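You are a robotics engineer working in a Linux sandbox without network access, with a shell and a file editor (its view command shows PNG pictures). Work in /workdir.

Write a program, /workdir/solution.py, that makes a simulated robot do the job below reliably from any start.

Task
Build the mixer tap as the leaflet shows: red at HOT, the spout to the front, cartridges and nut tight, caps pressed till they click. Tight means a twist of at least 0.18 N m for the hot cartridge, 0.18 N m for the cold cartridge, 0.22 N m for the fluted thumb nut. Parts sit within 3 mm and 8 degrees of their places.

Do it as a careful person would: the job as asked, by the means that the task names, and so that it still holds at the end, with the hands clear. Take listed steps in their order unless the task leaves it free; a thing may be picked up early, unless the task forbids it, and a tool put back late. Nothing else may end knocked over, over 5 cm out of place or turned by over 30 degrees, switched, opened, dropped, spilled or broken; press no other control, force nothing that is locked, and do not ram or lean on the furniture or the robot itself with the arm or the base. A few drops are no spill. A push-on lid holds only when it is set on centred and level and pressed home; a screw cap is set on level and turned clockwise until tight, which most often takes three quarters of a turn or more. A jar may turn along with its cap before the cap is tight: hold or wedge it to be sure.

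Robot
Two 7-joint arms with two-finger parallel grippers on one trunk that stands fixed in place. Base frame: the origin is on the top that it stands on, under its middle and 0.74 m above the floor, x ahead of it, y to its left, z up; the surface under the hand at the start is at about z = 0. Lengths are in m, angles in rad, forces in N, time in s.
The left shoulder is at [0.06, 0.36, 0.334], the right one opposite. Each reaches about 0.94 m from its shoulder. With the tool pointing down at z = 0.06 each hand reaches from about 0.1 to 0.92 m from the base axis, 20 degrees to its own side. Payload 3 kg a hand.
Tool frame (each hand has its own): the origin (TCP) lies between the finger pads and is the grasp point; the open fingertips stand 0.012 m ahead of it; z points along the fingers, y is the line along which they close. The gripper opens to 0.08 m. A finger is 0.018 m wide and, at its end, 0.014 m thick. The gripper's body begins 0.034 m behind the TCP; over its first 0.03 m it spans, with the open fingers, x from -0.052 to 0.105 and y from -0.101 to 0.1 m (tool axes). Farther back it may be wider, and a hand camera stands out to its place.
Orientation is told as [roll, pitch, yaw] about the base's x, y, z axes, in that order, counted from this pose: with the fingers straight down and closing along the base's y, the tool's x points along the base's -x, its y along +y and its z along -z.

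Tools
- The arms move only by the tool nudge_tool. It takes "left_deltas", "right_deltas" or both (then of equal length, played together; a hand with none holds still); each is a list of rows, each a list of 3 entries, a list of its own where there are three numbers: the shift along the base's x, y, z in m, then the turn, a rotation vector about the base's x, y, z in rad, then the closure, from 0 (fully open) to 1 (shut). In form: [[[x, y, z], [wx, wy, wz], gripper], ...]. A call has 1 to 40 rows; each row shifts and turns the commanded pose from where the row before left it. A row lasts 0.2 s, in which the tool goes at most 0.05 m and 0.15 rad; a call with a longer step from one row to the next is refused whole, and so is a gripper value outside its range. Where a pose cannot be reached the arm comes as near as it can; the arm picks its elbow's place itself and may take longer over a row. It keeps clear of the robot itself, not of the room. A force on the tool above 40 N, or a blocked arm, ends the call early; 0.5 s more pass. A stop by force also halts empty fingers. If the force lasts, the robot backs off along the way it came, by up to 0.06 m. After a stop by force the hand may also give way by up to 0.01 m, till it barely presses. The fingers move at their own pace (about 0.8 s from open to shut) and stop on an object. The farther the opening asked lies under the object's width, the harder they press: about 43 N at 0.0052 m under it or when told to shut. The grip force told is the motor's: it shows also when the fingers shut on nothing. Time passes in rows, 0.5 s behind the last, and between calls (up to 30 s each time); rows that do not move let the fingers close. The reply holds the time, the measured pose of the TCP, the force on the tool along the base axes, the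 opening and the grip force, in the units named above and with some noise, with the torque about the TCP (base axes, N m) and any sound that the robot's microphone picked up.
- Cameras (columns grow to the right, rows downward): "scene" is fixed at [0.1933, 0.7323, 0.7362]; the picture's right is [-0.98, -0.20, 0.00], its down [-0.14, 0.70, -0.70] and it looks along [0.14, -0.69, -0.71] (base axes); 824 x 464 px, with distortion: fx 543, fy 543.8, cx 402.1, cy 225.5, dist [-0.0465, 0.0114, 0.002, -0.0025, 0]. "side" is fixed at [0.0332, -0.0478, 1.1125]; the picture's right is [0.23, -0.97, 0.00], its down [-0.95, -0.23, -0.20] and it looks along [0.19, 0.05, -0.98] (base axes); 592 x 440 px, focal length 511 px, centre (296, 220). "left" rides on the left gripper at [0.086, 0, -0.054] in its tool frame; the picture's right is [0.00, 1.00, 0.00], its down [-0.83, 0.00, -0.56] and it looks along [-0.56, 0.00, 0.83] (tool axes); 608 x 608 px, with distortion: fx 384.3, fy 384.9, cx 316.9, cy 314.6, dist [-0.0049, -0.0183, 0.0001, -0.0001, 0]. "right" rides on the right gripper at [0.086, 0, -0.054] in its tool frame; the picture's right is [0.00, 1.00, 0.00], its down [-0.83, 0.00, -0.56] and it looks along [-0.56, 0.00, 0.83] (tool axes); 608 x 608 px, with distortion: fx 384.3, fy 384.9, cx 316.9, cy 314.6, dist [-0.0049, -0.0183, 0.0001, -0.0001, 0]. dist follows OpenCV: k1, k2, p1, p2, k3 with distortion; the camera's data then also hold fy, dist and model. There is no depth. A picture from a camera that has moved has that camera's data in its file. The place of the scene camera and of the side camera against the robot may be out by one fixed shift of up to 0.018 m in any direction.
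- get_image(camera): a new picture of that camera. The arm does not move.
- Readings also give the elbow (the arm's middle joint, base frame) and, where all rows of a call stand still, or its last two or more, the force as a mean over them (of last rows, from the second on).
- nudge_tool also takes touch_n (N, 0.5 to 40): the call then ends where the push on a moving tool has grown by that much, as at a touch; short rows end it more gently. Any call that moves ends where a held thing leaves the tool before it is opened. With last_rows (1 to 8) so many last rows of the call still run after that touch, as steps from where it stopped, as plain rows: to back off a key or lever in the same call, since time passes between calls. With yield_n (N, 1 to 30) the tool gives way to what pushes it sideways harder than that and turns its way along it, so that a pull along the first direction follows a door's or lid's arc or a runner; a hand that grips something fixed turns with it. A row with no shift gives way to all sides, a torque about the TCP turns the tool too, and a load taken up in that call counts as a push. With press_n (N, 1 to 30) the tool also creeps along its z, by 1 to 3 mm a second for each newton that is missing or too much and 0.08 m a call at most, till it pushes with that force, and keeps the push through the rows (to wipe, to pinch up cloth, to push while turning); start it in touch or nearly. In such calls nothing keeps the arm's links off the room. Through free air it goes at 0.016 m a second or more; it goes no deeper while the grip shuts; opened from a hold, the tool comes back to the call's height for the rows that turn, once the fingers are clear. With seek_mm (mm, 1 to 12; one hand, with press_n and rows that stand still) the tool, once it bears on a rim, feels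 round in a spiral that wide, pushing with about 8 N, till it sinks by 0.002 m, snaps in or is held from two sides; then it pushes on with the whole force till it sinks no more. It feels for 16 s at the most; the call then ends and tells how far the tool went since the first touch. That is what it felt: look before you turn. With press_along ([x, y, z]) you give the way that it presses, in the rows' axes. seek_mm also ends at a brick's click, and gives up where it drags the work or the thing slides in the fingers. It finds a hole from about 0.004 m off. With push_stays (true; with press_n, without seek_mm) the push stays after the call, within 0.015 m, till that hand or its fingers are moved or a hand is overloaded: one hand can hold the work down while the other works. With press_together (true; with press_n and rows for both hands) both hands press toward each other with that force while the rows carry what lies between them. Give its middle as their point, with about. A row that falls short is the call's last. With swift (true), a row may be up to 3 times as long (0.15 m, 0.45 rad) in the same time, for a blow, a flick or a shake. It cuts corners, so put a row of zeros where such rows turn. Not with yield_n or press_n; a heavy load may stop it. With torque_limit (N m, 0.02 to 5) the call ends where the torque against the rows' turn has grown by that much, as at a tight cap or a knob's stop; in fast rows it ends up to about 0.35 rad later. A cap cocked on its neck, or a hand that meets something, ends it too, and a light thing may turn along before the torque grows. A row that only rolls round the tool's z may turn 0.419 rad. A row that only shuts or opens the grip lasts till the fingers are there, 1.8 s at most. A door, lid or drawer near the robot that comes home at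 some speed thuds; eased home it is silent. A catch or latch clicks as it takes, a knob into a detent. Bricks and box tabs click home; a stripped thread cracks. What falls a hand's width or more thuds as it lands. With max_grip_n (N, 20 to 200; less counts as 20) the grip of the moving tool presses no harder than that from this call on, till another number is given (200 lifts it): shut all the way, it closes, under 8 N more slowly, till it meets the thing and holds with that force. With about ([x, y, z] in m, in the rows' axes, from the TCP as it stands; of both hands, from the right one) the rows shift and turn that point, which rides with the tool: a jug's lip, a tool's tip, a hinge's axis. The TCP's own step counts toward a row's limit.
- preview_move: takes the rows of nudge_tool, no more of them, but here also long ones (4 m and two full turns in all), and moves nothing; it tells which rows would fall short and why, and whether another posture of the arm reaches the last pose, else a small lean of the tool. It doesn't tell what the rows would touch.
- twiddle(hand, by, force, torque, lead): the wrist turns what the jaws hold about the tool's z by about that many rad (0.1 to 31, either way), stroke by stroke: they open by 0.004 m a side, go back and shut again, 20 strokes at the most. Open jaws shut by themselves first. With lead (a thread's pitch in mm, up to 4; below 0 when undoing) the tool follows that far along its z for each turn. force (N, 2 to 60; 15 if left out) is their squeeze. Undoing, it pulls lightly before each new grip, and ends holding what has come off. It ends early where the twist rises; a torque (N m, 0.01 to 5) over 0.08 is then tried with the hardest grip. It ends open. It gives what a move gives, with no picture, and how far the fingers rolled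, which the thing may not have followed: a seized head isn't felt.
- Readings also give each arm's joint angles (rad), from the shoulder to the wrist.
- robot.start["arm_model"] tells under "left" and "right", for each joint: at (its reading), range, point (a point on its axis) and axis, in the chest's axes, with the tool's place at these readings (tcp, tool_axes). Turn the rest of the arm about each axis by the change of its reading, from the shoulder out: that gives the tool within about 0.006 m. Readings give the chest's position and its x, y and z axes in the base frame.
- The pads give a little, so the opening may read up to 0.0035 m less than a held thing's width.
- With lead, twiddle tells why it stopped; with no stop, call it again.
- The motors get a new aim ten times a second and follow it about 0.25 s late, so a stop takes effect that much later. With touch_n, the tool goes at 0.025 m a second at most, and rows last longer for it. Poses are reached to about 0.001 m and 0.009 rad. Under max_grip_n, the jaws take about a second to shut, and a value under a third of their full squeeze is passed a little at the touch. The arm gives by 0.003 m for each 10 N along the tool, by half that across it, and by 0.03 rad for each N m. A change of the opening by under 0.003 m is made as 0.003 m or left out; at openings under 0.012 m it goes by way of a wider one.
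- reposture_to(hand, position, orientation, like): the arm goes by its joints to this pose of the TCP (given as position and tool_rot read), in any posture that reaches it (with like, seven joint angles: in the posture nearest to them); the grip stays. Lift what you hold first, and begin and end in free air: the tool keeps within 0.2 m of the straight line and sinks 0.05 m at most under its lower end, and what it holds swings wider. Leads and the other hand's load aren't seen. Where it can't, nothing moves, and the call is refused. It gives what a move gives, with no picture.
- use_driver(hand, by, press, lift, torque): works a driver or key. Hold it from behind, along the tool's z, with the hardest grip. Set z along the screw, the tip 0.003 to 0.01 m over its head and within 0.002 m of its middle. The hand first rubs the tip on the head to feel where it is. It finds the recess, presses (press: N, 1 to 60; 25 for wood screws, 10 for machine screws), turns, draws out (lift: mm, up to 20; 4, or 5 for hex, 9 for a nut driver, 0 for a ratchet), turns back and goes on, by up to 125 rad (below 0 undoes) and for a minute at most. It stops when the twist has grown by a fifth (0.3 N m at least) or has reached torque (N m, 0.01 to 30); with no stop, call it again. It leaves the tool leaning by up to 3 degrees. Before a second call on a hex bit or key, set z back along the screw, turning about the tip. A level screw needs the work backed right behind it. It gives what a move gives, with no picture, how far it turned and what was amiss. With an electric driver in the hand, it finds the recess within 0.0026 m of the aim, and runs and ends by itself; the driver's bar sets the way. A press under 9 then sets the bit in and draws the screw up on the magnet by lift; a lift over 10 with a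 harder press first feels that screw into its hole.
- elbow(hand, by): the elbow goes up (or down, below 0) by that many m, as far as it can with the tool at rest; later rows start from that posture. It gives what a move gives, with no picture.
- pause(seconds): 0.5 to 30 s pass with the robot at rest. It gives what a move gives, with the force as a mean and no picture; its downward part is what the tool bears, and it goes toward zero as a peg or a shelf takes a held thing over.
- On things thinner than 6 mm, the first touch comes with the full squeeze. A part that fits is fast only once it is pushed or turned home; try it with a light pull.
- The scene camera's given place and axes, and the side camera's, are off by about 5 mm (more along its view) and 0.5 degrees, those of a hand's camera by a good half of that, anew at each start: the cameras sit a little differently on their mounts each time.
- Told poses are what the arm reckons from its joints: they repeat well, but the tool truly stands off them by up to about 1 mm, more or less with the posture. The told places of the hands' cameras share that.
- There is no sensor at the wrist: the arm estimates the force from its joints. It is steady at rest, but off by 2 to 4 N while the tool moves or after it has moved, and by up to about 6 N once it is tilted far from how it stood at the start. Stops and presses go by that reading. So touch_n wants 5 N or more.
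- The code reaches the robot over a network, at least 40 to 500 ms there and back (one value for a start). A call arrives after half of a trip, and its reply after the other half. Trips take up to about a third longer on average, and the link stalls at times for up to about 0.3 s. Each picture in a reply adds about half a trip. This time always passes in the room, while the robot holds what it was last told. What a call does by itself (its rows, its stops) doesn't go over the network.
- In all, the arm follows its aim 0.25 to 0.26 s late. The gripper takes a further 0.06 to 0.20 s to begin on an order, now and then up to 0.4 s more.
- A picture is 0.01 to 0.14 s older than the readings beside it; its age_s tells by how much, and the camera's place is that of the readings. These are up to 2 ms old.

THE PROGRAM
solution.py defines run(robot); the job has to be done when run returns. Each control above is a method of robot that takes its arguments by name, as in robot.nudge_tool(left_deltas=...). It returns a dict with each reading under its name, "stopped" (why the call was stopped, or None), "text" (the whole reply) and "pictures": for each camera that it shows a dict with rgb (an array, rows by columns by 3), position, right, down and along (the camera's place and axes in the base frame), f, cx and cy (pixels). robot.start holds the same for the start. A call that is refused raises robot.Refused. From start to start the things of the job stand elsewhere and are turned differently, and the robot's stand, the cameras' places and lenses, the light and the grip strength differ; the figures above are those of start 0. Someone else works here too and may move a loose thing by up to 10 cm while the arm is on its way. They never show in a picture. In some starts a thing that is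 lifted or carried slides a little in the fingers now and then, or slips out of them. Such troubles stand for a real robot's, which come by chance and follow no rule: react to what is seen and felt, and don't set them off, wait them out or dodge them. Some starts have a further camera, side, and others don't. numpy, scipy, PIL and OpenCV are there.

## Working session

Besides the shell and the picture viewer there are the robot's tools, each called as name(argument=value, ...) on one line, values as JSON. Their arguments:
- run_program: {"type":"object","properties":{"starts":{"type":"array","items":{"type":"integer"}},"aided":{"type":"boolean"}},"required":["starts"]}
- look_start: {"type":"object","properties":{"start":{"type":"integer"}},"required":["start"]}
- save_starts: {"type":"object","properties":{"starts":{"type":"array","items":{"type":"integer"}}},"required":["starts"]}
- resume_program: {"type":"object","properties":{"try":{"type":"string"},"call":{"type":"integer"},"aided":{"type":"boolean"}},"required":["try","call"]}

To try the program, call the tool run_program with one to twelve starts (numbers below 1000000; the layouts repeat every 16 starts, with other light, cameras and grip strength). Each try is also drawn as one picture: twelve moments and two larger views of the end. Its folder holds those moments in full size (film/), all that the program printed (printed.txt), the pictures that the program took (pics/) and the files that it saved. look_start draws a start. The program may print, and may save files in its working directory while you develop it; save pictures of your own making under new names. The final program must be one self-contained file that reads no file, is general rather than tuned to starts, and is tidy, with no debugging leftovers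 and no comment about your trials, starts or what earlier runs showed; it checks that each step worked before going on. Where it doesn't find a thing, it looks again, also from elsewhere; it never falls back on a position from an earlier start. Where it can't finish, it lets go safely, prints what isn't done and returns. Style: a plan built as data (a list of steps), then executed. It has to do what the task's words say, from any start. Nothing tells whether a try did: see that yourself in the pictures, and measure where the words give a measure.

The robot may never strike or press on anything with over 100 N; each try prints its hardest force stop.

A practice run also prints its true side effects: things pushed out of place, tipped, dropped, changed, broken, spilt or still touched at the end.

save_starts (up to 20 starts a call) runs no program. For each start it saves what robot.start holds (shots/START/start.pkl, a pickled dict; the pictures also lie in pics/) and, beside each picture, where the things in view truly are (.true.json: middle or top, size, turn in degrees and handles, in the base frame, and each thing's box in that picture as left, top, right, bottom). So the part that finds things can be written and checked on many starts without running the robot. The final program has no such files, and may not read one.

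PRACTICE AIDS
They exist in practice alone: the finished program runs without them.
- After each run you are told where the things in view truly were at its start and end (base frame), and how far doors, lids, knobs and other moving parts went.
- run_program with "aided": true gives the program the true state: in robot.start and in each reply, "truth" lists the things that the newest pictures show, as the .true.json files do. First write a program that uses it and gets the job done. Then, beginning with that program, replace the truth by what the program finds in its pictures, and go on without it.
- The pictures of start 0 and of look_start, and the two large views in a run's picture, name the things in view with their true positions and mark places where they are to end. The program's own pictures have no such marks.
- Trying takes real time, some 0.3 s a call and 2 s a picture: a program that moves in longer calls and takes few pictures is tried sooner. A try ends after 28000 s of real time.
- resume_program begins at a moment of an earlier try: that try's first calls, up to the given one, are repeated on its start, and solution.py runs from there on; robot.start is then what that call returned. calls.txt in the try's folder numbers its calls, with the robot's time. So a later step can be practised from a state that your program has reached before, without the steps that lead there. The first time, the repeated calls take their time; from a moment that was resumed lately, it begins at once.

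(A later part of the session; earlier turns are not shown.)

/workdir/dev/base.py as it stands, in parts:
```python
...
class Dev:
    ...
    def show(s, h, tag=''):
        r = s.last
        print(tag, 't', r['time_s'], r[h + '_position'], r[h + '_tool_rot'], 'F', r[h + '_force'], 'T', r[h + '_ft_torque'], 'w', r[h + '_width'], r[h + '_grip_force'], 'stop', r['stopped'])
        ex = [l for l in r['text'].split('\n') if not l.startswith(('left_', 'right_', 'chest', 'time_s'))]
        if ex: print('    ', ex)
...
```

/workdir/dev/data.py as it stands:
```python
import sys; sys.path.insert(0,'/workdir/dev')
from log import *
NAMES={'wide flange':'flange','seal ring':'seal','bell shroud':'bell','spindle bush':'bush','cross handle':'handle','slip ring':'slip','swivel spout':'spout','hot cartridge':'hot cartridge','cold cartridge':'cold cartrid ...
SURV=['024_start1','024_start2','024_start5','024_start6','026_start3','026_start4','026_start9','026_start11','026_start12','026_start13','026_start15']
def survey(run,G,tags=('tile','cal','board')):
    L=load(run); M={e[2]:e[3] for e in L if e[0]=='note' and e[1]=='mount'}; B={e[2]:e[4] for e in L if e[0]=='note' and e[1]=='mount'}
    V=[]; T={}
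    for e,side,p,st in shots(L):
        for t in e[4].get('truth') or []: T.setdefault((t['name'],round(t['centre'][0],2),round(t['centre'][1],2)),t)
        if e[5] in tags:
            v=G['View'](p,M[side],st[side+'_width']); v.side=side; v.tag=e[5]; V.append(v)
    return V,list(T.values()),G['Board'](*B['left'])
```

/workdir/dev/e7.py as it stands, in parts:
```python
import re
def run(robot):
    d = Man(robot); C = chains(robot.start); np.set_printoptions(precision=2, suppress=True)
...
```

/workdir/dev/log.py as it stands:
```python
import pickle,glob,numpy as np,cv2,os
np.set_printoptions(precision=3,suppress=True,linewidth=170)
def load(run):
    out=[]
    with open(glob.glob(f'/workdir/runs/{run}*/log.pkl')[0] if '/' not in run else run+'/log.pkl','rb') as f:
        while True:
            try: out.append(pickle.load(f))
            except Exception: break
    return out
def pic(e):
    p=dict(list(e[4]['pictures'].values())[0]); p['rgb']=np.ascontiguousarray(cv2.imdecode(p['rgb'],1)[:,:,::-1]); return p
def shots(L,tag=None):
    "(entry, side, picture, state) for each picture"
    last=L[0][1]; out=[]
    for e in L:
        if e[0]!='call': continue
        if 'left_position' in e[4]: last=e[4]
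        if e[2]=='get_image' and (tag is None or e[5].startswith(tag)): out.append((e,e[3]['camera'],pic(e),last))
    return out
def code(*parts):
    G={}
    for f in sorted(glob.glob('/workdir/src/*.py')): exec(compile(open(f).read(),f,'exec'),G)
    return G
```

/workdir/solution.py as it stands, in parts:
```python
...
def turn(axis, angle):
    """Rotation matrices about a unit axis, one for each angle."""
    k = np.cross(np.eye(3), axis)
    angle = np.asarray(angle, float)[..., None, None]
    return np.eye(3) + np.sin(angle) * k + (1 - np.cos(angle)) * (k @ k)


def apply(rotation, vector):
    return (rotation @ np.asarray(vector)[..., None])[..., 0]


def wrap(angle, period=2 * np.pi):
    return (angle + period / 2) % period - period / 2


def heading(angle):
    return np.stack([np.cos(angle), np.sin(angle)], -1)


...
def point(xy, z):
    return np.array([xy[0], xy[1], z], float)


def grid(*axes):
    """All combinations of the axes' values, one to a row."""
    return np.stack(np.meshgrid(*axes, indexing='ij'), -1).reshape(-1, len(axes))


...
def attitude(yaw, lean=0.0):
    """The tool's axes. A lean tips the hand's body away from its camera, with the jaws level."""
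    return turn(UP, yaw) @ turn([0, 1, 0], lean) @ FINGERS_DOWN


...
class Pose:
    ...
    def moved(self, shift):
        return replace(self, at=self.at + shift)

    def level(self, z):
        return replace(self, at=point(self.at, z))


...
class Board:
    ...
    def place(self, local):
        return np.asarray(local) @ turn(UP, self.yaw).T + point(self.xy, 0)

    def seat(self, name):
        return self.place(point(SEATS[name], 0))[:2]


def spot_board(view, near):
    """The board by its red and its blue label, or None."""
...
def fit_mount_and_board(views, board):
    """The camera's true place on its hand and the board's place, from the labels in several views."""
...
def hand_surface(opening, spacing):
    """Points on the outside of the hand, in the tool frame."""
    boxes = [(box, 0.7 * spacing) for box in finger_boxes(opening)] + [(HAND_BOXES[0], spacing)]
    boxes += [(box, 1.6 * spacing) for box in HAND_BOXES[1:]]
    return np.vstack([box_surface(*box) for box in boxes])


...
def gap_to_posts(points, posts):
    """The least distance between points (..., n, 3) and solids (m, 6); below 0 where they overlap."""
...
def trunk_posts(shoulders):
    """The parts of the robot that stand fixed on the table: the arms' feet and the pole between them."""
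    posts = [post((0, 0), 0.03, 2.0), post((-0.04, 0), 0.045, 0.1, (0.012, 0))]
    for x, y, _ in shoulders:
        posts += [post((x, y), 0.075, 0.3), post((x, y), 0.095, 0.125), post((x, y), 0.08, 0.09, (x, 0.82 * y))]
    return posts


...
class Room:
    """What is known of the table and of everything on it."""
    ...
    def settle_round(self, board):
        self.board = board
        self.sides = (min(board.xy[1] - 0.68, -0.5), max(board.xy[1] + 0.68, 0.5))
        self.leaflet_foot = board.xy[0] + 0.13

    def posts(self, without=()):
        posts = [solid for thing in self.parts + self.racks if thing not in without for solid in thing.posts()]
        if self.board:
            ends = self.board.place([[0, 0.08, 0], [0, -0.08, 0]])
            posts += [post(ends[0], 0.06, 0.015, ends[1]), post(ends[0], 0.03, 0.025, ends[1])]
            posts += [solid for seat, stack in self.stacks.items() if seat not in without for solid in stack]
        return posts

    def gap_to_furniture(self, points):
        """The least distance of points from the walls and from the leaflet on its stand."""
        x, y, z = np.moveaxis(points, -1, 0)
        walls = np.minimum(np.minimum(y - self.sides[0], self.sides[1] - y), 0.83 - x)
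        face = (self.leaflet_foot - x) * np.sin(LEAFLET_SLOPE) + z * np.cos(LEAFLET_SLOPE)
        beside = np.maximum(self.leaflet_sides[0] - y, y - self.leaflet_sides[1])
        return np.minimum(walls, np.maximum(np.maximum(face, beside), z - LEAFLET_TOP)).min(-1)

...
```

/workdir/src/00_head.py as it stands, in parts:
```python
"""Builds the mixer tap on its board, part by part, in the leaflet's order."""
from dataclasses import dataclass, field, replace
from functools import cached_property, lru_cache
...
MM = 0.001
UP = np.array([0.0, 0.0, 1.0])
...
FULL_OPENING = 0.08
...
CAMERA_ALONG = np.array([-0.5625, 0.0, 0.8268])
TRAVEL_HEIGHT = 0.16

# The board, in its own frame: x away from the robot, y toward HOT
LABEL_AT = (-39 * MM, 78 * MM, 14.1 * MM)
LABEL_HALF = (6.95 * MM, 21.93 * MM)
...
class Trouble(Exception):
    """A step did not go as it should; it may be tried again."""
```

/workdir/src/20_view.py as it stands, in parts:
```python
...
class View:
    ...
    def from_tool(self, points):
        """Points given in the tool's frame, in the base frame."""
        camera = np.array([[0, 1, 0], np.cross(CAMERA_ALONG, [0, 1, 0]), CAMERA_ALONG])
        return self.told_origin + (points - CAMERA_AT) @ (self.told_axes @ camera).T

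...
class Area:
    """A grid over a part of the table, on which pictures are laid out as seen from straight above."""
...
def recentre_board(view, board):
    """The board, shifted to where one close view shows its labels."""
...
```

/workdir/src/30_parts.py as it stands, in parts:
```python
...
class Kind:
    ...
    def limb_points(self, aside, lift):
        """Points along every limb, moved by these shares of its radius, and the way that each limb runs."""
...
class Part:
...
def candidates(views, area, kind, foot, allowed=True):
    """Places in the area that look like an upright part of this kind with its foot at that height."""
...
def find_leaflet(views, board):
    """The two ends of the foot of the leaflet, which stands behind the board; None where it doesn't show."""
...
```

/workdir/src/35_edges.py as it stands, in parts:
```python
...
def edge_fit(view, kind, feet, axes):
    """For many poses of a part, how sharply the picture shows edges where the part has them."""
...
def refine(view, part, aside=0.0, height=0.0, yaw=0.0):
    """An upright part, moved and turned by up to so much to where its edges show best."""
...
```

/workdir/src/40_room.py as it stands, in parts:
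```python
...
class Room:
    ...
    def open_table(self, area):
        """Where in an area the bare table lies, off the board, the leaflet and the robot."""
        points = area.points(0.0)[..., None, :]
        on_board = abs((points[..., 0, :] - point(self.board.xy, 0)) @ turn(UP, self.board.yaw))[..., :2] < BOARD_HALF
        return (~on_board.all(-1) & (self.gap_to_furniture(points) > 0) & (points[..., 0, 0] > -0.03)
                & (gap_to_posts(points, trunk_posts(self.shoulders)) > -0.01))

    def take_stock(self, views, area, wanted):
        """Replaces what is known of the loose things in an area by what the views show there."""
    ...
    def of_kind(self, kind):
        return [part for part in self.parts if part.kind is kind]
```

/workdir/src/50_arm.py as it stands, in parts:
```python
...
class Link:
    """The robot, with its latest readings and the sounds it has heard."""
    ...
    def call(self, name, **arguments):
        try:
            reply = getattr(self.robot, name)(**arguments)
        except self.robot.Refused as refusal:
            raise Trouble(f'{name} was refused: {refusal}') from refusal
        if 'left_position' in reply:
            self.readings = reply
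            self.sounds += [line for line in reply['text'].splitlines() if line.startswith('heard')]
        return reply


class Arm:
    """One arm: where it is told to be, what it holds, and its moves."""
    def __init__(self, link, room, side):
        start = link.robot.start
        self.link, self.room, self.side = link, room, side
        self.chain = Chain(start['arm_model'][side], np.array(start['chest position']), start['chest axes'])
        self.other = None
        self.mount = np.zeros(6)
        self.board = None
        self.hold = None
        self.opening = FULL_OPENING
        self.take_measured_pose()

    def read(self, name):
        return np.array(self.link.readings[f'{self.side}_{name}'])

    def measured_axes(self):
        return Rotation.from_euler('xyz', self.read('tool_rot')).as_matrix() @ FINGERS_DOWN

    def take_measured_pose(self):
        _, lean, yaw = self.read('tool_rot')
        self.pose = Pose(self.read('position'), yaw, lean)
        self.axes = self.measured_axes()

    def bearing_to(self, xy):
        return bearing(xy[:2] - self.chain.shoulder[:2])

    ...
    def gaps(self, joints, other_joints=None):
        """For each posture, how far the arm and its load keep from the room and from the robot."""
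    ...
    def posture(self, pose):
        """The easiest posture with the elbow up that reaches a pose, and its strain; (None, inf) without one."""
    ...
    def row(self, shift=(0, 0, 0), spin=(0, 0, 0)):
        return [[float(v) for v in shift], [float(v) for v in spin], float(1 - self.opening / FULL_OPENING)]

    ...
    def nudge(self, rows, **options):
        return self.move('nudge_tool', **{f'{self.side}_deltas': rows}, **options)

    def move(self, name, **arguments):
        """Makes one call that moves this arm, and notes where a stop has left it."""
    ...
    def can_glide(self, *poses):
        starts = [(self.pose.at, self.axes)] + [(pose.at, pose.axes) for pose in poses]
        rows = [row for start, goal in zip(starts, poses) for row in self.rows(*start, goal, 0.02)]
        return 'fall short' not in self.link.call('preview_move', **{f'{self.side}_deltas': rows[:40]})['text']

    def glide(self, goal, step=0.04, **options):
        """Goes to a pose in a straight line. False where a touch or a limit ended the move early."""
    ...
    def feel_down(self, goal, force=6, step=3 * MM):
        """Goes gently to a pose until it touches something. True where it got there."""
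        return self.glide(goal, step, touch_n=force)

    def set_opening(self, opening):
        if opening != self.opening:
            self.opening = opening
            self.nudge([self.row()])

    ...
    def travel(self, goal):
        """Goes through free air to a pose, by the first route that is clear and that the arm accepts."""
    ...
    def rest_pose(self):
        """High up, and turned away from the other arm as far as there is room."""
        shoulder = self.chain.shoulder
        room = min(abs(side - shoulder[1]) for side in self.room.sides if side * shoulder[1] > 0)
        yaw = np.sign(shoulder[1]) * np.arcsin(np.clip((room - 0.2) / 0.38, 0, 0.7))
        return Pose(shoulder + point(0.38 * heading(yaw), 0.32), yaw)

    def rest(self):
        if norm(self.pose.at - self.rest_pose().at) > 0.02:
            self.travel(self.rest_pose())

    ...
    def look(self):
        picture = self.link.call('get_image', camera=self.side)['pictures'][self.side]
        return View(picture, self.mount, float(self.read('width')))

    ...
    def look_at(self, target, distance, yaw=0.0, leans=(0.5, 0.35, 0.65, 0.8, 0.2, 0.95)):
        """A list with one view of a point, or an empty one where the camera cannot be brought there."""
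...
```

```bash
cd /workdir; python - <<'EOF'
s=open('src/00_head.py').read()
s=s.replace('''    """A step did not go as it should; it may be tried again."""
''','''    """A step did not go as it should; it may be tried again."""


class Dropped(Trouble):
    """A part has left the hand."""
''')
s=s.replace("TRAVEL_HEIGHT = 0.16\n","TRAVEL_HEIGHT = 0.16\nLOOK_HEIGHT = 0.055\nLEANS = (0, 0.2, 0.35, 0.5, 0.65, 0.8, 0.95)\n")
open('src/00_head.py','w').write(s)
EOF
cat > src/60_grasp.py <<'EOF'
# ---------------------------------------------------------------- choosing how to take and to set down

@dataclass(frozen=True)
class Hold:
    """How a part sits between the jaws."""
    kind: Kind
    foot: np.ndarray    # in the tool frame
    lean: float         # the lean of the tool at which the part is upright
    twist: float        # the part's yaw less the tool's

    def pose(self, foot, yaw):
        """The pose of the tool that has the part upright at this place with this yaw."""
        return Pose(foot - attitude(yaw - self.twist, self.lean) @ self.foot, yaw - self.twist, self.lean)

    def surface(self):
        """Points on the part's underside, in the tool frame."""
        points = [self.kind.radius * MM * np.c_[heading(np.arange(6)), np.zeros(6)]]
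        if self.kind.limbs:
            points.append(self.kind.limb_points(0, 0)[0][::3] * [1.2, 1.2, 0])
        return np.vstack(points) @ turn(UP, self.twist).T @ attitude(0, self.lean) + self.foot

    def openings(self):
        return [2 * (self.kind.radius + clear) * MM for clear in (10, 4)]


def holds(part):
    """The ways to take a part, the upright ones first."""
    kind = part.kind
    if kind.limbs > 1:
        twists = (np.arange(kind.limbs) + 0.5) * 2 * np.pi / kind.limbs
    else:
        twists = np.linspace(0, 2 * np.pi, kind.flats or (2 if kind.limbs else 24), endpoint=False)
    for lean in LEANS:
        sine, cosine = np.sin(lean), np.cos(lean)
        tips = max(kind.tips, 1.8 - part.foot[2] / MM)
        tcp = MM * np.array([max(0, 12 * sine - 9 * cosine), 0, tips + 12 * cosine + 9 * sine])
        yield from (Hold(kind, -tcp @ attitude(0, lean), lean, twist) for twist in twists)


@dataclass(frozen=True)
class Approach:
    """A way down to a pose: the arm, the pose, the place in free air from which it comes, and the jaws' opening."""
    arm: Arm
    pose: Pose
    gate: Pose
    opening: float
    cost: float


def approach(arm, pose, openings, without=(), above=0.0):
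    """The way straight down to a pose from at least that far above it, or None where there is none."""
    for penalty, opening in enumerate(openings):
        gap = arm.room.gap(hand_surface(round(opening, 3), 6 * MM) @ pose.axes.T + pose.at, without)
        if gap > 3 * MM:
            break
    joints, strain = arm.posture(pose) if gap > 0.8 * MM else (None, 0)
    if joints is None:
        return None
    resting = arm.other.resting_joints()
    robot_gap = arm.gaps(joints, resting)[1]
    for out in (0, 0.04, 0.08) if robot_gap > -0.01 else ():
        gate = pose.level(max(TRAVEL_HEIGHT, pose.at[2] + above)).moved(point(out * heading(arm.bearing_to(pose.at)), 0))
        high, high_strain = arm.posture(gate)
        if high is not None and abs(high - joints).max() < 1 and min(arm.gaps(high, resting)) > 0.018:
            tight = np.clip(1 - gap / 0.006, 0, 1) + 3 * np.clip(1 - robot_gap / 0.03, 0, 2)
            return Approach(arm, pose, gate, opening, (strain + high_strain) / 2 + tight + 0.3 * penalty + 10 * out)
    return None


@dataclass(frozen=True)
class Goal:
    """Where a part is to go. Heights are those of its foot."""
    spot: Callable      # its place on the table or the board, as a given arm finds it
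    entry: float        # the top of what it has to pass over
    caught: float       # the highest at which it may be let go
    home: float
    yaws: np.ndarray
    push: float = 0     # the force that it needs to stay

    def foot(self, arm, z):
        return point(self.spot(arm), z)


def cheapest(approaches):
    return min(filter(None, approaches), key=lambda found: found.cost, default=None)


def delivery(arm, hold, goal, refused=()):
    """The best way to bring a held part to its goal, as low as the hand can go; or None."""
    for z in np.linspace(goal.home, goal.caught - 0.7 * MM, 4):
        poses = [hold.pose(goal.foot(arm, z), yaw) for yaw in goal.yaws]
        best = cheapest(approach(arm, pose, hold.openings()[1:], above=goal.entry + 0.025 - z)
                        for pose in poses if not like_any(arm, pose, refused))
        if best:
            return replace(best, cost=best.cost + 0.3 * (z - goal.home) / (goal.caught - goal.home))
    return None


def like_any(arm, pose, refused):
    return any(old.arm is arm and norm(old.pose.at - pose.at) < 0.02 and abs(old.pose.lean - pose.lean) < 0.1
               and abs(wrap(old.pose.yaw - pose.yaw)) < 0.4 for old in refused)


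def choose_grasp(arms, part, goal, refused):
    """The best approach and hold by which a part can be taken and, if there is a goal, brought to it."""
    @lru_cache(None)
    def delivery_cost(arm, lean, twist):
        found = delivery(arm, replace(hold, twist=twist), goal, refused) if goal else Approach(arm, None, None, 0, 0)
        return found.cost if found else np.inf

    best, least = (None, None), np.inf
    for hold in holds(part):
        for switching, arm in enumerate(arms):
            cost = 2.5 * hold.lean + 0.4 * switching
            pose = hold.pose(part.foot, part.yaw)
            if cost < least and not like_any(arm, pose, refused):
                found = approach(arm, pose, hold.openings(), [] if part.kind.limbs else [part])
                if found and cost + found.cost < least:
                    cost += found.cost + delivery_cost(arm, hold.lean, hold.twist * (part.kind.limbs == 1))
                    if cost < least:
                        best, least = (found, hold), cost
    return best


def find_in_hand(view, arm, reach, tilt):
    """The hold as a view shows it, after a slide of up to that reach and a tip of up to that angle between the pads."""
    hold, tcp, tool = arm.hold, view.from_tool(np.zeros(3)), view.from_tool(np.eye(3)).T
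    tool = tool - tcp[:, None]

    def placed(offsets):
        tips = turn([0, 1, 0], -offsets[:, 3])
        upright = attitude(0, hold.lean).T
        feet = apply(tips, hold.foot) + offsets[:, :3] @ upright.T
        return feet, tips @ upright @ turn(UP, hold.twist + offsets[:, 4])

    def score(offsets):
        feet, axes = placed(offsets)
        return edge_fit(view, hold.kind, feet @ tool.T + tcp, tool @ axes)

    best, sharpness = search(score, [reach[0], reach[1], reach[2], tilt, reach[3] * bool(hold.kind.limbs)],
                             [0.5 * MM, 0.5 * MM, 0.5 * MM, 0.05, 0.04])
    return Hold(hold.kind, placed(best[None])[0][0], hold.lean + best[3], hold.twist + best[4]), sharpness


EOF
cat > src/70_job.py <<'EOF'
# ---------------------------------------------------------------- the job

class Job:
    """The two arms, the room, and the things that the steps are made of."""

    def __init__(self, robot):
        self.link = Link(robot)
        left, right = (robot.start[f'{side}_position'][1] for side in ('left', 'right'))
        self.room = Room((min(right - 0.12, -0.5), max(left + 0.12, 0.5)), np.array([[0.5, -1.0], [0.5, 1.0]]))
        self.arms = [Arm(self.link, self.room, side) for side in ('left', 'right')][::1 if left + right > 0 else -1]
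        self.arms[0].other, self.arms[1].other = self.arms[::-1]
        self.room.shoulders = [arm.chain.shoulder for arm in self.arms]
        self.refused = []

    def use(self, arm):
        """Makes this the working arm, with the other out of its way."""
        self.arms = [arm, arm.other]
        arm.other.rest()
        return arm

    # -- finding

    def find_board(self):
        between = np.mean([self.link.robot.start[f'{arm.side}_position'][1] for arm in self.arms])
        for aside, yaw in grid([0, 0.2, -0.2], [0, 0.8]):
            target = np.array([0.34, between + aside, 0])
            for arm in self.arms:
                for view in arm.look_at(target, 0.44, yaw):
                    board = spot_board(view, target)
                    if board:
                        return board
        raise Trouble('the board does not show')

    def calibrate(self, arm):
        """Learns how an arm's camera sits, and where that arm finds the board."""
        board, views = self.room.board, []
        for along, distance, yaw, leans in (
                (0, 0.32, 0, (0.6, 0.45, 0.75, 0.3)), (0.05, 0.24, -1.4, (0, 0.15, 0.3)),
                (-0.06, 0.24, -0.5, (0.6, 0.45, 0.75, 0.3)), (0.06, 0.24, 0.5, (0, 0.15, 0.3, 0.5)),
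                (-0.05, 0.24, 1.5, (0.2, 0, 0.4)), (0, 0.24, 2.7, (0, 0.2))):
            tag(self, 'cal')
            views += arm.look_at(board.place([LABEL_AT[0], along, LABEL_AT[2]]), distance, yaw, leans)
        arm.mount, arm.board = fit_mount_and_board(views, board)
        note(self, 'mount', arm.side, arm.mount, (arm.board.xy, arm.board.yaw))

    def look_over(self, targets, distance, yaw=0.0):
        """Views of points on the table, each from the nearer arm if it can."""
        views, left = [], []
        for arm in self.arms:
            mine = [at for at in targets if norm(at - arm.chain.shoulder) <= norm(at - arm.other.chain.shoulder)]
            if arm.board is None:
                self.calibrate(self.use(arm))
            tag(self, 'tile')
            for target in mine + left[:]:
                seen = self.use(arm).look_at(target, distance, yaw)
                views += seen
                left += [] if seen else [target]
        return views

    def loose(self):
        """How many parts of each kind are still to be fitted."""
        fitted = [part.kind for part in self.room.fitted.values()]
        return {kind: kind.count - fitted.count(kind) for kind in KINDS.values() if fitted.count(kind) < kind.count}

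    def missing(self):
        return [kind for kind, count in self.loose().items() if len(self.room.of_kind(kind)) < count]

    def survey(self, shift=0.0, yaw=0.0):
        middle = self.room.board.xy[1]
        targets = [np.array([x, middle + y + shift, 0]) for y in (-0.39, -0.13, 0.13, 0.39) for x in (0.2, 0.5)]
        views = self.look_over(targets, 0.38, yaw)
        leaflet = None if self.room.racks else find_leaflet(views, self.room.board)
        if leaflet is not None:
            self.room.leaflet = leaflet
        self.room.take_stock(views, Area([0.33, middle], (0.36, 0.66), 1.5 * MM), self.loose())

    def search(self, near=None):
        """Looks for what is missing: first round a place, then over the whole table from new sides."""
        if near is not None:
            target = point(near, 0)
            views = self.look_over([target], 0.36, 0.6) + self.look_over([target], 0.3, -0.6)
            self.room.take_stock(views, Area(near[:2], 0.24, 1.5 * MM), self.loose())
        for shift, yaw in ((0.06, 0.6), (-0.06, -0.6)):
            if self.missing():
                self.survey(shift, yaw)

    # -- taking

    def come_down(self, way):
        """Goes to an approach's gate, and makes sure that the arm reaches its pose from there."""
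        arm = self.use(way.arm)
        try:
            arm.travel(way.gate)
            if not arm.can_glide(way.pose.level(min(way.gate.at[2], way.pose.at[2] + LOOK_HEIGHT)), way.pose):
                raise Trouble(f'the {arm.side} arm cannot reach down there')
        except Dropped:
            raise
        except Trouble:
            self.refused.append(way)
            raise
        return arm

    def rise(self, way):
        """Leaves an approach's pose as it came."""
        arm = way.arm
        arm.glide(arm.pose.level(max(arm.pose.at[2], min(way.gate.at[2], way.pose.at[2] + LOOK_HEIGHT))), 0.02)
        arm.glide(replace(way.gate, yaw=arm.pose.yaw, lean=arm.pose.lean))

    def take(self, part, way, hold):
        """Takes a part as planned, after a close look at it."""
        arm, kind = way.arm, part.kind
        self.use(arm).set_opening(way.opening)
        self.come_down(way)
        arm.feel_down(way.pose.moved(LOOK_HEIGHT * UP), 8, 0.02)
        tag(self, 'pre ' + kind.name)
        view = arm.look()
        found = candidates([view], Area(part.foot[:2], 0.012, 0.75 * MM), kind, part.foot[2])
        note(self, 'pre', kind.name, part.foot, part.yaw, [(f.foot, f.yaw, f.score) for f in found])
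        if not found:
            self.rise(way)
            self.room.parts.remove(part)
            self.search(part.foot)
            raise Trouble(f'the {kind.name} is not where it was')
        seen = refine(view, replace(found[0], yaw=found[0].yaw if kind.limbs else part.yaw), 2.5 * MM, 0, 0.12)
        part.foot, part.yaw = seen.foot, part.yaw + wrap(seen.yaw - part.yaw, 2 * np.pi / max(kind.limbs, 1))
        pose = hold.pose(part.foot, part.yaw)
        if arm.room.gap(hand_surface(round(way.opening, 3), 6 * MM) @ pose.axes.T + pose.at, [] if kind.limbs else [part]) < 0:
            self.rise(way)
            raise Trouble(f'the {kind.name} lies otherwise than it seemed')
        arm.glide(pose.moved(0.03 * UP + max(0, kind.height * MM - pose.at[2] + part.foot[2]) * UP * 0.5), 0.02)
        arm.feel_down(pose, step=4 * MM)
        if arm.read('position')[2] > pose.at[2] + 2 * MM:
            arm.feel_down(pose)
        if arm.read('position')[2] > pose.at[2] + 2 * MM:
            self.rise(way)
            self.search(part.foot)
            raise Trouble(f'the hand met something on its way down to the {kind.name}')
        arm.set_opening((kind.width - kind.squash) * MM if kind.squash else 0.0)
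        if abs(arm.read('width') - kind.width * MM) > 2.5 * MM or arm.read('grip_force') < 1.5:
            arm.set_opening(way.opening)
            self.rise(way)
            self.search(part.foot)
            raise Trouble(f'the jaws did not close on the {kind.name} as they should')
        self.room.parts.remove(part)
        foot = (part.foot - arm.read('position')) @ arm.measured_axes()
        arm.hold = replace(hold, foot=foot * [1, 0, 1])
        tag(self, 'grip ' + kind.name)
        arm.hold, sharp = find_in_hand(arm.look(), arm, (2 * MM, 1 * MM, 0, 0.12), 0)
        note(self, 'grip', kind.name, hold, foot, arm.hold, sharp)
        self.rise(way)
        return arm

    # -- setting down

    def foot_height(self, arm):
        return (arm.read('position') + arm.measured_axes() @ arm.hold.foot)[2]

    def deliver(self, arm, goal):
        """Sets the held part at its goal and lets go. Returns the part as it then stands, and a view of it."""
        kind = arm.hold.kind
        way = delivery(arm, arm.hold, goal, self.refused)
        if way is None:
            raise Trouble(f'the {arm.side} hand cannot bring the {kind.name} to its place')
        yaw = way.pose.yaw + arm.hold.twist
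        low = (way.pose.at + way.pose.axes @ arm.hold.foot)[2]
        self.come_down(way)
        arm.glide(arm.hold.pose(goal.foot(arm, goal.entry + 0.012), yaw), 0.02)
        tag(self, 'hover ' + kind.name)
        view = arm.look()
        board = recentre_board(view, arm.board)
        seen, sharp = find_in_hand(view, arm, (6 * MM, 0, 6 * MM, 0), 0.2)
        note(self, 'hover', kind.name, arm.hold, seen, sharp, board.xy - arm.board.xy, goal.foot(arm, low), yaw)
        if norm(seen.foot - arm.hold.foot) > 2.5 * MM:
            arm.hold = seen
        xy = goal.spot(arm)
        arm.glide(arm.hold.pose(point(xy, goal.entry + 0.005), yaw), 0.01)
        pose = arm.hold.pose(point(xy, low - 0.5 * MM), yaw)
        tag(self, 'insert ' + kind.name)
        arm.feel_down(pose, step=2 * MM)
        if self.foot_height(arm) > max(low + 2 * MM, 0) and not goal.push:
            arm.feel_down(pose, 9, 1.5 * MM)
        if goal.push:
            arm.feel_down(pose.moved(-0.004 * UP), goal.push, 1.5 * MM)
        if self.foot_height(arm) > goal.caught and not kind.squash:
            tag(self, 'seek ' + kind.name)
            arm.nudge([arm.row()] * 3, press_n=10, seek_mm=4, press_along=[0, 0, -1])
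            arm.take_measured_pose()
            arm.feel_down(arm.pose.moved((low - self.foot_height(arm)) * UP), 9, 1.5 * MM)
        height = self.foot_height(arm)
        note(self, 'in', kind.name, height, low)
        if height > goal.caught:
            self.rise(way)
            raise Trouble(f'the {kind.name} did not go onto its place')
        arm.hold = None
        arm.set_opening(way.opening)
        arm.glide(arm.pose.level(max(way.pose.at[2] + 0.04, goal.entry + 0.03)), 0.02)
        tag(self, 'done ' + kind.name)
        view = arm.look()
        arm.glide(replace(way.gate, yaw=arm.pose.yaw, lean=arm.pose.lean))
        return Part(kind, point(xy, goal.home), yaw), view

    def free_spots(self, kind):
        """Goals on the bare table with room round them, the handiest first."""
        area = Area([0.33, self.room.board.xy[1]], (0.15, 0.5), 0.03)
        feet = area.points(0.0)[self.room.open_table(area)]
        room = np.minimum(gap_to_posts(feet[:, None] - 0.1 * UP, self.room.posts() + trunk_posts(self.room.shoulders)),
                          self.room.gap_to_furniture(feet[:, None]))
        return [Goal(lambda arm, xy=foot[:2]: xy, 0.002, 0.003, 0.0, np.arange(0, 2 * np.pi, np.pi / 6))
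                for foot in feet[np.argsort(-room)[:12]]]

    def put_aside(self, arm):
        """Stands the held part on the bare table."""
        for goal in self.free_spots(arm.hold.kind):
            if delivery(arm, arm.hold, goal, self.refused):
                self.room.parts.append(self.deliver(arm, goal)[0])
                return
        raise Trouble('there is no free place on the table')

    def fetch(self, kind, goal):
        """The arm that holds a part of this kind so that it can bring it to the goal."""
        if not self.room.of_kind(kind):
            self.search()
        parts = sorted(self.room.of_kind(kind), key=lambda part: norm(part.foot[:2] - goal.spot(self.arms[0])))
        for wanted in (goal, None):
            for part in parts:
                way, hold = choose_grasp(self.arms, part, wanted, self.refused)
                if way:
                    note(self, 'plan', kind.name, way.arm.side, way.pose, way.opening, way.cost, wanted is None)
                    arm = self.take(part, way, hold)
                    if wanted:
                        return arm
                    self.put_aside(arm)
                    raise Trouble(f'the {kind.name} had to be stood elsewhere first')
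        raise Trouble(f'no {kind.name} can be taken' if parts else f'no {kind.name} is to be seen')

    def stand_over(self, seat, z, yaws, opening):
        """Brings a hand, fingers straight down, to just over this height at a seat."""
        ways = [approach(arm, Pose(point(arm.board.seat(seat), z), yaw), [opening],
                         [part for (where, _), part in self.room.fitted.items() if where == seat])
                for arm in self.arms for yaw in yaws]
        way = cheapest(replace(way, cost=way.cost + 0.5 * (way.arm is not self.arms[0]))
                       for way in ways if way and not like_any(way.arm, way.pose, self.refused))
        if way is None:
            raise Trouble(f'no hand reaches the {seat} seat')
        self.use(way.arm).set_opening(opening)
        self.come_down(way)
        return way

    def recover(self):
        """After a trouble, brings the working hand up empty, with what it held put aside."""
        arm = self.arms[0]
        lost = arm.hold and arm.read('width') < 0.6 * arm.hold.kind.width * MM
        if lost:
            arm.hold = None
        if not arm.hold and arm.pose.at[2] < TRAVEL_HEIGHT:
            arm.set_opening(max(arm.opening, min(FULL_OPENING, arm.read('width') + 8 * MM)))
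        if arm.pose.at[2] < TRAVEL_HEIGHT - MM:
            arm.glide(arm.pose.level(TRAVEL_HEIGHT), 0.02)
        if arm.hold:
            self.put_aside(arm)
        if lost:
            self.search(arm.pose.at)


# ---------------------------------------------------------------- the steps

@dataclass(frozen=True)
class Survey:
    def __str__(self):
        return 'find the board and the parts'

    def do(self, job):
        job.room.settle_round(job.find_board())
        job.survey()
        job.search()


@dataclass(frozen=True)
class Fit:
    """Takes a part and sets it on a seat. Heights are those of its foot, in mm."""
    part: str
    seat: str
    entry: float
    caught: float
    home: float
    push: float = 0
    yaw: float = None

    def __str__(self):
        return f'set the {self.part} on the {self.seat} seat'

    def do(self, job):
        kind = KINDS[self.part]
        count = kind.limbs or 18
        yaws = job.room.board.yaw + (self.yaw or 0) + np.arange(count) * 2 * np.pi / count
        goal = Goal(lambda arm: arm.board.seat(self.seat), self.entry * MM, self.caught * MM, self.home * MM, yaws, self.push)
        arm = job.fetch(kind, goal)
        part, view = job.deliver(arm, goal)
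        seen = refine(view, part, 0, 0.012, 0.15)
        note(job, 'done', kind.name, part.foot, seen.foot, seen.yaw - part.yaw, seen.score)
        job.room.fitted[self.seat, self.home] = part


@dataclass(frozen=True)
class Tighten:
    """Screws the topmost part of a seat down until it is tight."""
    seat: str
    grip: float     # the height of the grasp point over the part's foot
    home: float
    pitch: float
    torque: float

    def __str__(self):
        return f'tighten the part on the {self.seat} seat'

    def do(self, job):
        part = list(job.room.fitted.values())[-1]
        count = part.kind.flats or 12
        way = job.stand_over(self.seat, part.foot[2] + self.grip * MM, part.yaw + np.arange(count) * 2 * np.pi / count,
                             (2 * part.kind.radius + 12) * MM)
        arm = way.arm
        tag(job, 'tighten')
        arm.glide(way.pose.moved(0.03 * UP), 0.02)
        if not arm.feel_down(way.pose) and arm.pose.at[2] > way.pose.at[2] + 2 * MM:
            raise Trouble(f'the hand does not come down round the {part.kind.name}')
        for _ in range(8):
            reply = arm.move('twiddle', hand=arm.side, by=9.4, force=20, torque=self.torque, lead=self.pitch)
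            arm.take_measured_pose()
            arm.opening = float(arm.read('width'))
            rolled = float(re.search(r'fingers rolled: (\S+)', reply['text'])[1])
            part.foot[2] = max(self.home * MM, part.foot[2] - rolled / (2 * np.pi) * self.pitch * MM)
            note(job, 'twiddle', part.kind.name, rolled, part.foot[2])
            if 'rose to the torque' in reply['text']:
                break
            arm.glide(Pose(point(way.pose.at, part.foot[2] + self.grip * MM), arm.pose.yaw))
        else:
            raise Trouble(f'the {part.kind.name} does not come tight')
        arm.glide(arm.pose.moved(0.045 * UP), 0.02)
        tag(job, 'tight ' + part.kind.name)
        seen = refine(arm.look(), part, 0, 0.012)
        note(job, 'tight', part.kind.name, part.foot[2], seen.foot[2], seen.score)
        job.rise(way)
        part.foot[2] = self.home * MM


@dataclass(frozen=True)
class Press:
    """Presses the topmost part of a seat home with the fingertips."""
    seat: str
    opening: float
    home: float
    click: bool = False

    def __str__(self):
        return f'press the part on the {self.seat} seat home'

    def do(self, job):
        part = list(job.room.fitted.values())[-1]
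        reach = (part.kind.height + 12) * MM
        way = job.stand_over(self.seat, self.home * MM + reach, job.room.board.yaw + np.arange(8) * np.pi / 4,
                             self.opening * MM)
        arm = way.arm
        tag(job, 'press ' + part.kind.name)
        arm.glide(way.pose.moved(0.014 * UP), 0.02)
        arm.feel_down(way.pose, step=2 * MM)
        job.link.sounds.clear()
        arm.feel_down(way.pose.moved(-0.013 * UP), 32, 0.7 * MM)
        height = arm.read('position')[2] - reach
        note(job, 'press', part.kind.name, height, list(job.link.sounds))
        arm.glide(arm.pose.level(way.pose.at[2] + 0.03), 0.01)
        tag(job, 'pressed ' + part.kind.name)
        arm.look()
        job.rise(way)
        part.foot[2] = self.home * MM


EOF
cat > src/80_plan.py <<'EOF'
SIDES = ('hot', 'cold')
PLAN = [
    Survey(),
    *(Fit('flange', seat, entry=50.4, caught=29, home=24) for seat in SIDES),
    *(Fit('seal', seat, entry=50.4, caught=48.8, home=46) for seat in SIDES),
    *(step for seat in SIDES for step in (
        Fit(f'{seat} cartridge', seat, entry=51, caught=47.5, home=45),
        Tighten(seat, grip=27, home=41, pitch=1.5, torque=0.32))),
    *(Fit('bell', seat, entry=97.7, caught=39, home=34) for seat in SIDES),
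    *(Fit('bush', seat, entry=97.7, caught=84, home=77) for seat in SIDES),
    *(step for seat in SIDES for step in (
        Fit('handle', seat, entry=97.7, caught=87.8, home=85, push=14, yaw=0),
        Press(seat, opening=13, home=77.4))),
    *(step for seat, colour in zip(SIDES, ('red', 'blue')) for step in (
        Fit(f'{colour} cap', seat, entry=97.7, caught=95, home=93, push=10),
        Press(seat, opening=0, home=91.7, click=True))),
    Fit('slip ring', 'middle', entry=93.6, caught=72, home=40),
    Fit('spout', 'middle', entry=93.6, caught=52, home=45, yaw=np.pi + 0.04),
    Fit('slip ring', 'middle', entry=93.6, caught=80.8, home=77),
    Fit('nut', 'middle', entry=93.6, caught=91.2, home=88.9),
    Tighten('middle', grip=17, home=82, pitch=1.25, torque=0.38)]


def carry_out(job, step):
    """Does a step, again after each trouble. False where it could not be done."""
    job.refused.clear()
    troubled = False
    for _ in range(8):
        try:
            if troubled:
                job.recover()
            step.do(job)
            return True
        except Trouble as trouble:
            print(f'While trying to {step}: {trouble}.')
            note(job, 'trouble', str(step), str(trouble))
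            troubled = True
    return False


def run(robot):
    robot = Spy(robot)
    job = Job(robot)
    for number, step in enumerate(PLAN):
        note(job, 'step', str(step))
        if not carry_out(job, step):
            print('Not done: ' + '; '.join(map(str, PLAN[number:])) + '.')
            break
    else:
        print('The tap is built.')
    for arm in job.arms:
        arm.rest()
    print('t', job.link.readings['time_s'])
    robot.close()
EOF
python - <<'EOF'
s=open('/workdir/src/50_arm.py').read()
s=s.replace('''    def rest(self):
''','''    def resting_joints(self):
        pose = self.rest_pose()
        if pose.yaw not in self.rests:
            self.rests[pose.yaw] = self.posture(pose)[0]
        return self.rests[pose.yaw]

    def rest(self):
''').replace("""        self.hold = None
""","""        self.hold = None
        self.rests = {}
""")
open('/workdir/src/50_arm.py','w').write(s)
s=open('/workdir/src/00_head.py').read()
s=s.replace("from dataclasses","import re\nfrom dataclasses")
open('/workdir/src/00_head.py','w').write(s)
EOF
cat > dev/spy.py <<'EOF'
import pickle as _pk, time as _time
def _plain(x):
    if hasattr(x, '__dataclass_fields__'):
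        return x.name if isinstance(x, Kind) else {k: _plain(getattr(x, k)) for k in x.__dataclass_fields__}
    if isinstance(x, (list, tuple)): return [_plain(v) for v in x]
    return x.copy() if isinstance(x, np.ndarray) else x
def note(job, *a): job.link.robot.note(*_plain(a))
def tag(job, t): job.link.robot.tag = t
class Spy:
    def __init__(s, robot):
        s.r = robot; s.start = robot.start; s.Refused = robot.Refused; s.tag = ''; s.n = 0; s.last = robot.start
        s.f = open('log.pkl', 'wb'); s.t0 = _time.time()
        _pk.dump(('start', {k: v for k, v in robot.start.items() if k != 'pictures'}), s.f)
    def note(s, *a): _pk.dump(('note', *a), s.f); s.f.flush()
    def close(s): s.f.flush(); print('real', round(_time.time() - s.t0), 'cpu', round(_time.process_time()))
    def __getattr__(s, name):
        def call(**kw):
            s.n += 1
            try: r = getattr(s.r, name)(**kw)
            except s.Refused as e:
                _pk.dump(('refused', s.n, name, kw, str(e)), s.f); raise
            d = dict(r)
            if d.get('pictures'):
                d['pictures'] = {c: {**p, 'rgb': cv2.imencode('.jpg', p['rgb'][:, :, ::-1], [cv2.IMWRITE_JPEG_QUALITY, 98, cv2.IMWRITE_JPEG_SAMPLING_FACTOR, cv2.IMWRITE_JPEG_SAMPLING_FACTOR_444])[1]} for c, p in d['pictures'].items()}
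            if 'left_position' in r: s.last = r
            _pk.dump(('call', s.n, name, kw, d, s.tag, _time.time() - s.t0), s.f); s.f.flush()
            return r
        return call


EOF
cat > dev/mk.sh <<'EOF'
#!/bin/bash
cd /workdir; cat src/00_head.py dev/spy.py $(ls src/*.py | tail -n +2) > solution.py; python -m py_compile solution.py && wc -l solution.py
EOF
dev/mk.sh
```

```text
1662 solution.py
```

```bash
cd /workdir; cat > dev/plantest.py <<'EOF'
import sys,time; sys.path.insert(0,'/workdir/dev')
from data import *
G=code(); G['note']=G['tag']=lambda *a:None; globals().update(G)
class F:
    class Refused(Exception): pass
def setup(run):
    V,T,B=survey(run,G,('tile',)); f=F(); f.start=load(run)[0][1]
    job=Job(f); job.room.settle_round(B); job.room.leaflet=find_leaflet(V,B)
    for a in job.arms: a.board=B
    job.room.take_stock(V,Area([.33,B.xy[1]],(.36,.66),1.5*MM),job.loose()); return job
if __name__=='__main__':
  for run in (sys.argv[1:] or SURV):
    job=setup(run); out=[]
    for st in PLAN:
        if isinstance(st,Fit):
            kind=KINDS[st.part]; count=kind.limbs or 18
            yaws=job.room.board.yaw+(st.yaw or 0)+np.arange(count)*2*np.pi/count
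            goal=Goal(lambda arm: arm.board.seat(st.seat),st.entry*MM,st.caught*MM,st.home*MM,yaws,st.push)
            parts=sorted(job.room.of_kind(kind),key=lambda p:norm(p.foot[:2]-goal.spot(job.arms[0]))); t0=time.time(); res=None
            for wanted in (goal,None):
                for p in parts:
                    way,hold=choose_grasp(job.arms,p,wanted,[])
                    if way: res=wanted; break
                if way: break
            if not way: out.append(f'**{st.part} NONE {parts[0].foot.round(2)}'); p=parts[0]
            else:
                d=delivery(way.arm,hold,goal); job.arms=[way.arm,way.arm.other]
                out.append(f"{st.part[:4]}:{way.arm.side[0]}{hold.lean:g} c{way.cost:.1f}"+(f"+{d.cost:.1f}" if d else ' **REGRASP')+(f" up{((d.pose.at+d.pose.axes@hold.foot)[2]-goal.home)*1e3:.1f}" if d and (d.pose.at+d.pose.axes@hold.foot)[2]-goal.home>1e-4 else '')+f" {time.time()-t0:.0f}s")
            job.room.parts.remove(p); job.room.fitted[st.seat,st.home]=Part(kind,point(goal.spot(job.arms[0]),goal.home),yaws[0])
        elif isinstance(st,(Tighten,Press)): list(job.room.fitted.values())[-1].foot[2]=st.home*MM
    print(run,job.room.board.xy.round(2),' | '.join(out),flush=True)
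EOF
export OMP_NUM_THREADS=1; (python dev/plantest.py 024_start1 024_start2 024_start5 024_start6 026_start3 > tmp/p1.txt 2>&1 &  python dev/plantest.py 026_start4 026_start9 026_start11 026_start12 026_start13 026_start15 > tmp/p2.txt 2>&1; wait); cat tmp/p1.txt tmp/p2.txt
```

```text
024_start1 [0.32 0.07] flan:l0 c0.0+0.8 2s | flan:l0 c0.0+0.7 3s | seal:r0.5 c0.6+0.3 7s | seal:l0.95 c0.1+0.3 5s | hot :l0.95 c2.7+0.2 2s | cold:l0.5 c1.4+0.0 3s | bell:l0.5 c0.1+0.2 5s | bell:l0 c0.0+0.0 1s | bush:l0 c0.0+0.9 2s | bush:l0 c0.0+0.7 2s | hand:l0 c0.0+0.2 0s | hand:l0 c0.0+0.0 0s | red :l0.5 c0.0+0.6 5s | blue:l0 c0.0+0.5 2s | slip:l0.95 c0.1+0.7 up31.3 7s | spou:l0.35 c0.2+1.1 1s | slip:r0.8 c0.1+0.8 5s | nut:l0 c0.0+0.0 2s
024_start2 [ 0.37 -0.03] flan:l0 c0.0+0.8 3s | flan:l0.8 c2.6+0.8 6s | seal:l0.95 c4.4+0.5 5s | seal:l0 c0.0+0.3 1s | hot :l0.5 c1.6+0.1 4s | cold:r0.2 c1.2+0.0 2s | bell:r0 c0.0+0.0 1s | bell:r0 c0.0+0.0 1s | bush:l0 c0.0+0.7 2s | bush:r0.65 c0.2+0.8 5s | hand:r0 c0.0+0.0 0s | hand:r0 c0.0+0.0 0s | red :r0 c0.0+0.4 2s | blue:r0 c0.1+0.4 2s | slip:r0.2 c0.1+0.5 up10.4 6s | **spout NONE [0.26 0.02 0.  ] | slip:r0.2 c0.2+0.5 3s | nut:l0 c0.0+0.0 2s
024_start5 [0.37 0.17] flan:l0 c0.0+0.9 4s | flan:l0.65 c0.3+0.8 7s | seal:l0.65 c0.1+0.6 4s | seal:l0 c0.0+0.3 2s | hot :l0.8 c1.3+0.1 2s | cold:l0 c1.0+0.0 1s | bell:l0 c0.0+0.4 1s | bell:l0 c0.0+0.0 1s | bush:r0 c0.0+0.7 8s | **bush NONE [0.18 0.32 0.  ] | hand:r0 c3.0+0.0 1s | hand:l0.2 c0.4+0.1 1s | red :l0 c0.0+0.9 3s | blue:l0 c0.0+0.4 2s | slip:l0.95 c0.1+0.7 up31.3 6s | **spout NONE [0.28 0.22 0.  ] | slip:l0 c0.0+0.5 2s | nut:l0 c0.0+0.0 1s
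024_start6 [ 0.37 -0.23] flan:r0 c0.0+0.7 2s | flan:r0.95 c0.6+0.8 8s | seal:r0 c0.0+0.3 2s | **seal NONE [ 0.15 -0.47  0.02] | hot :r0 c1.0+0.0 2s | cold:r0.8 c1.0+0.1 2s | bell:r0 c0.0+0.0 1s | bell:r0.2 c0.0+0.1 2s | bush:l0 c0.0+0.7 3s | bush:l0 c0.0+0.7 3s | hand:l0 c0.0+0.0 0s | hand:l0.2 c1.6+0.0 1s | red :l0 c0.4+0.4 3s | blue:r0.2 c0.0+0.4 3s | slip:r0 c0.0+0.7 up10.4 3s | spou:l0 c0.4+0.8 0s | slip:r0.5 c0.1+0.5 5s | nut:r0.2 c0.3+0.1 3s
026_start3 [0.37 0.07] flan:r0.2 c0.5+0.7 6s | flan:r0 c0.0+0.7 1s | seal:l0.35 c0.2+0.4 5s | seal:r0 c0.9+0.3 5s | hot :r0.5 c1.6+0.0 3s | cold:r0.65 c1.4+0.2 4s | bell:r0 c0.0+0.0 1s | bell:l0 c0.0+0.0 1s | bush:l0 c0.0+0.7 2s | bush:l0 c0.0+0.7 2s | hand:l0.8 c2.3+0.1 1s | hand:r0.8 c0.4+0.0 1s | red :l0 c0.0+0.6 2s | blue:l0 c0.0+0.4 2s | slip:r0.35 c0.2+0.7 up10.4 7s | spou:l0.95 c2.1+0.4 1s | slip:r0.65 c0.3+0.6 7s | nut:r0 c0.0+0.0 1s
026_start4 [ 0.37 -0.03] flan:r0 c0.0+0.7 3s | flan:r0 c0.0+0.7 2s | seal:r0 c0.0+0.3 1s | seal:l0.35 c0.2+0.3 6s | hot :r0 c1.0+0.0 2s | cold:r0.8 c1.2+0.2 3s | bell:l0 c0.0+0.0 1s | bell:r0.95 c0.1+0.2 5s | bush:r0 c0.0+0.7 2s | bush:r0 c0.0+0.7 2s | hand:l0.8 c0.5+0.1 1s | hand:l0 c0.0+0.0 0s | red :r0 c0.0+0.4 3s | blue:r0 c0.0+0.4 1s | slip:r0 c0.0+0.7 up10.4 3s | spou:r0 c0.1+0.9 0s | slip:r0.65 c0.1+0.6 4s | nut:l0 c0.0+0.0 2s
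026_start9 [0.37 0.07] flan:l0 c0.3+0.7 4s | flan:l0.35 c0.3+0.7 7s | seal:l0.8 c0.3+0.5 5s | seal:l0 c0.0+0.3 1s | hot :l0.65 c1.0+0.2 3s | cold:l0.35 c1.6+0.0 2s | bell:l0 c0.0+0.0 1s | bell:l0 c0.0+0.0 1s | bush:l0 c0.0+0.7 2s | bush:l0 c0.0+0.7 2s | hand:l0 c0.0+0.0 0s | hand:l0.8 c4.7+0.1 1s | red :l0 c0.0+0.4 2s | blue:l0 c0.0+0.4 2s | slip:r0.35 c0.2+0.4 up10.4 7s | spou:r0.2 c0.4+0.9 0s | slip:r0.8 c0.1+0.8 5s | nut:r0 c0.0+0.0 1s
026_start11 [ 0.37 -0.13] flan:r0 c0.0+0.8 3s | flan:r0 c0.0+0.7 3s | seal:r0 c0.0+0.3 1s | seal:r0.8 c0.7+0.5 6s | hot :r0 c1.0+0.0 1s | cold:r0.95 c1.9+0.2 2s | bell:r0 c0.0+0.0 1s | bell:l0 c0.0+0.0 2s | bush:l0 c0.0+0.7 3s | bush:r0.95 c0.0+0.8 4s | hand:l0.5 c0.8+0.1 1s | hand:r0 c0.3+0.0 0s | red :r0 c0.0+0.4 2s | blue:r0.35 c0.0+0.6 4s | slip:r0 c0.0+0.6 up10.4 3s | spou:r0 c0.0+0.8 0s | slip:r0.95 c0.6+0.8 5s | nut:l0 c0.0+0.0 2s
026_start12 [0.37 0.27] flan:r0 c0.0+0.7 4s | flan:l0 c0.0+0.7 2s | seal:r0.2 c0.1+0.3 5s | seal:l0.35 c0.1+0.3 4s | hot :l0.5 c1.5+0.1 2s | cold:l0 c1.4+0.0 2s | bell:l0.2 c0.0+0.1 2s | bell:l0 c0.0+0.0 1s | bush:l0.2 c0.1+0.8 4s | bush:l0 c0.3+0.7 4s | hand:l0.2 c0.3+0.2 0s | hand:l0 c0.0+0.1 0s | red :l0.2 c0.1+0.5 3s | blue:l0 c0.0+0.4 2s | slip:l0.8 c0.1+1.1 up31.3 6s | spou:l0.8 c3.4+0.6 1s | slip:r0 c0.0+0.5 4s | nut:r0.5 c1.1+0.1 7s
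026_start13 [ 0.37 -0.13] flan:r0 c0.0+0.7 3s | flan:r0 c0.0+0.7 2s | seal:r0.65 c0.4+0.4 6s | seal:l0.5 c2.9+0.3 6s | hot :l0.5 c1.7+0.0 3s | cold:r0.8 c1.1+0.2 2s | bell:r0.5 c0.4+0.1 5s | bell:r0.65 c0.2+0.1 4s | bush:r0 c0.0+0.7 3s | bush:r0 c0.0+0.8 3s | hand:r0 c0.0+0.0 0s | hand:r0 c0.0+0.1 0s | red :r0 c0.0+0.5 2s | blue:r0 c0.0+0.5 1s | slip:l0 c0.3+0.6 up10.4 5s | spou:l0 c0.0+0.8 0s | slip:r0.95 c0.0+0.6 4s | nut:r0.5 c3.5+0.1 6s
026_start15 [0.37 0.07] flan:l0 c0.0+0.7 3s | flan:r0.35 c0.4+0.8 6s | seal:r0 c0.0+0.3 1s | seal:l0.5 c0.4+0.3 5s | hot :l0.65 c1.1+0.2 3s | cold:l0 c1.0+0.0 2s | bell:l0.95 c0.9+0.1 5s | bell:l0 c0.5+0.0 3s | bush:l0.2 c0.0+0.8 5s | bush:l0.35 c0.5+0.7 8s | hand:l0 c0.0+0.0 0s | hand:l0 c0.0+0.0 0s | red :l0 c0.0+0.5 1s | blue:l0 c0.0+0.4 2s | slip:l0.65 c0.0+1.3 up20.9 10s | spou:r0.2 c0.2+1.0 1s | slip:l0 c0.0+0.5 4s | nut:l0 c0.0+0.0 1s
```

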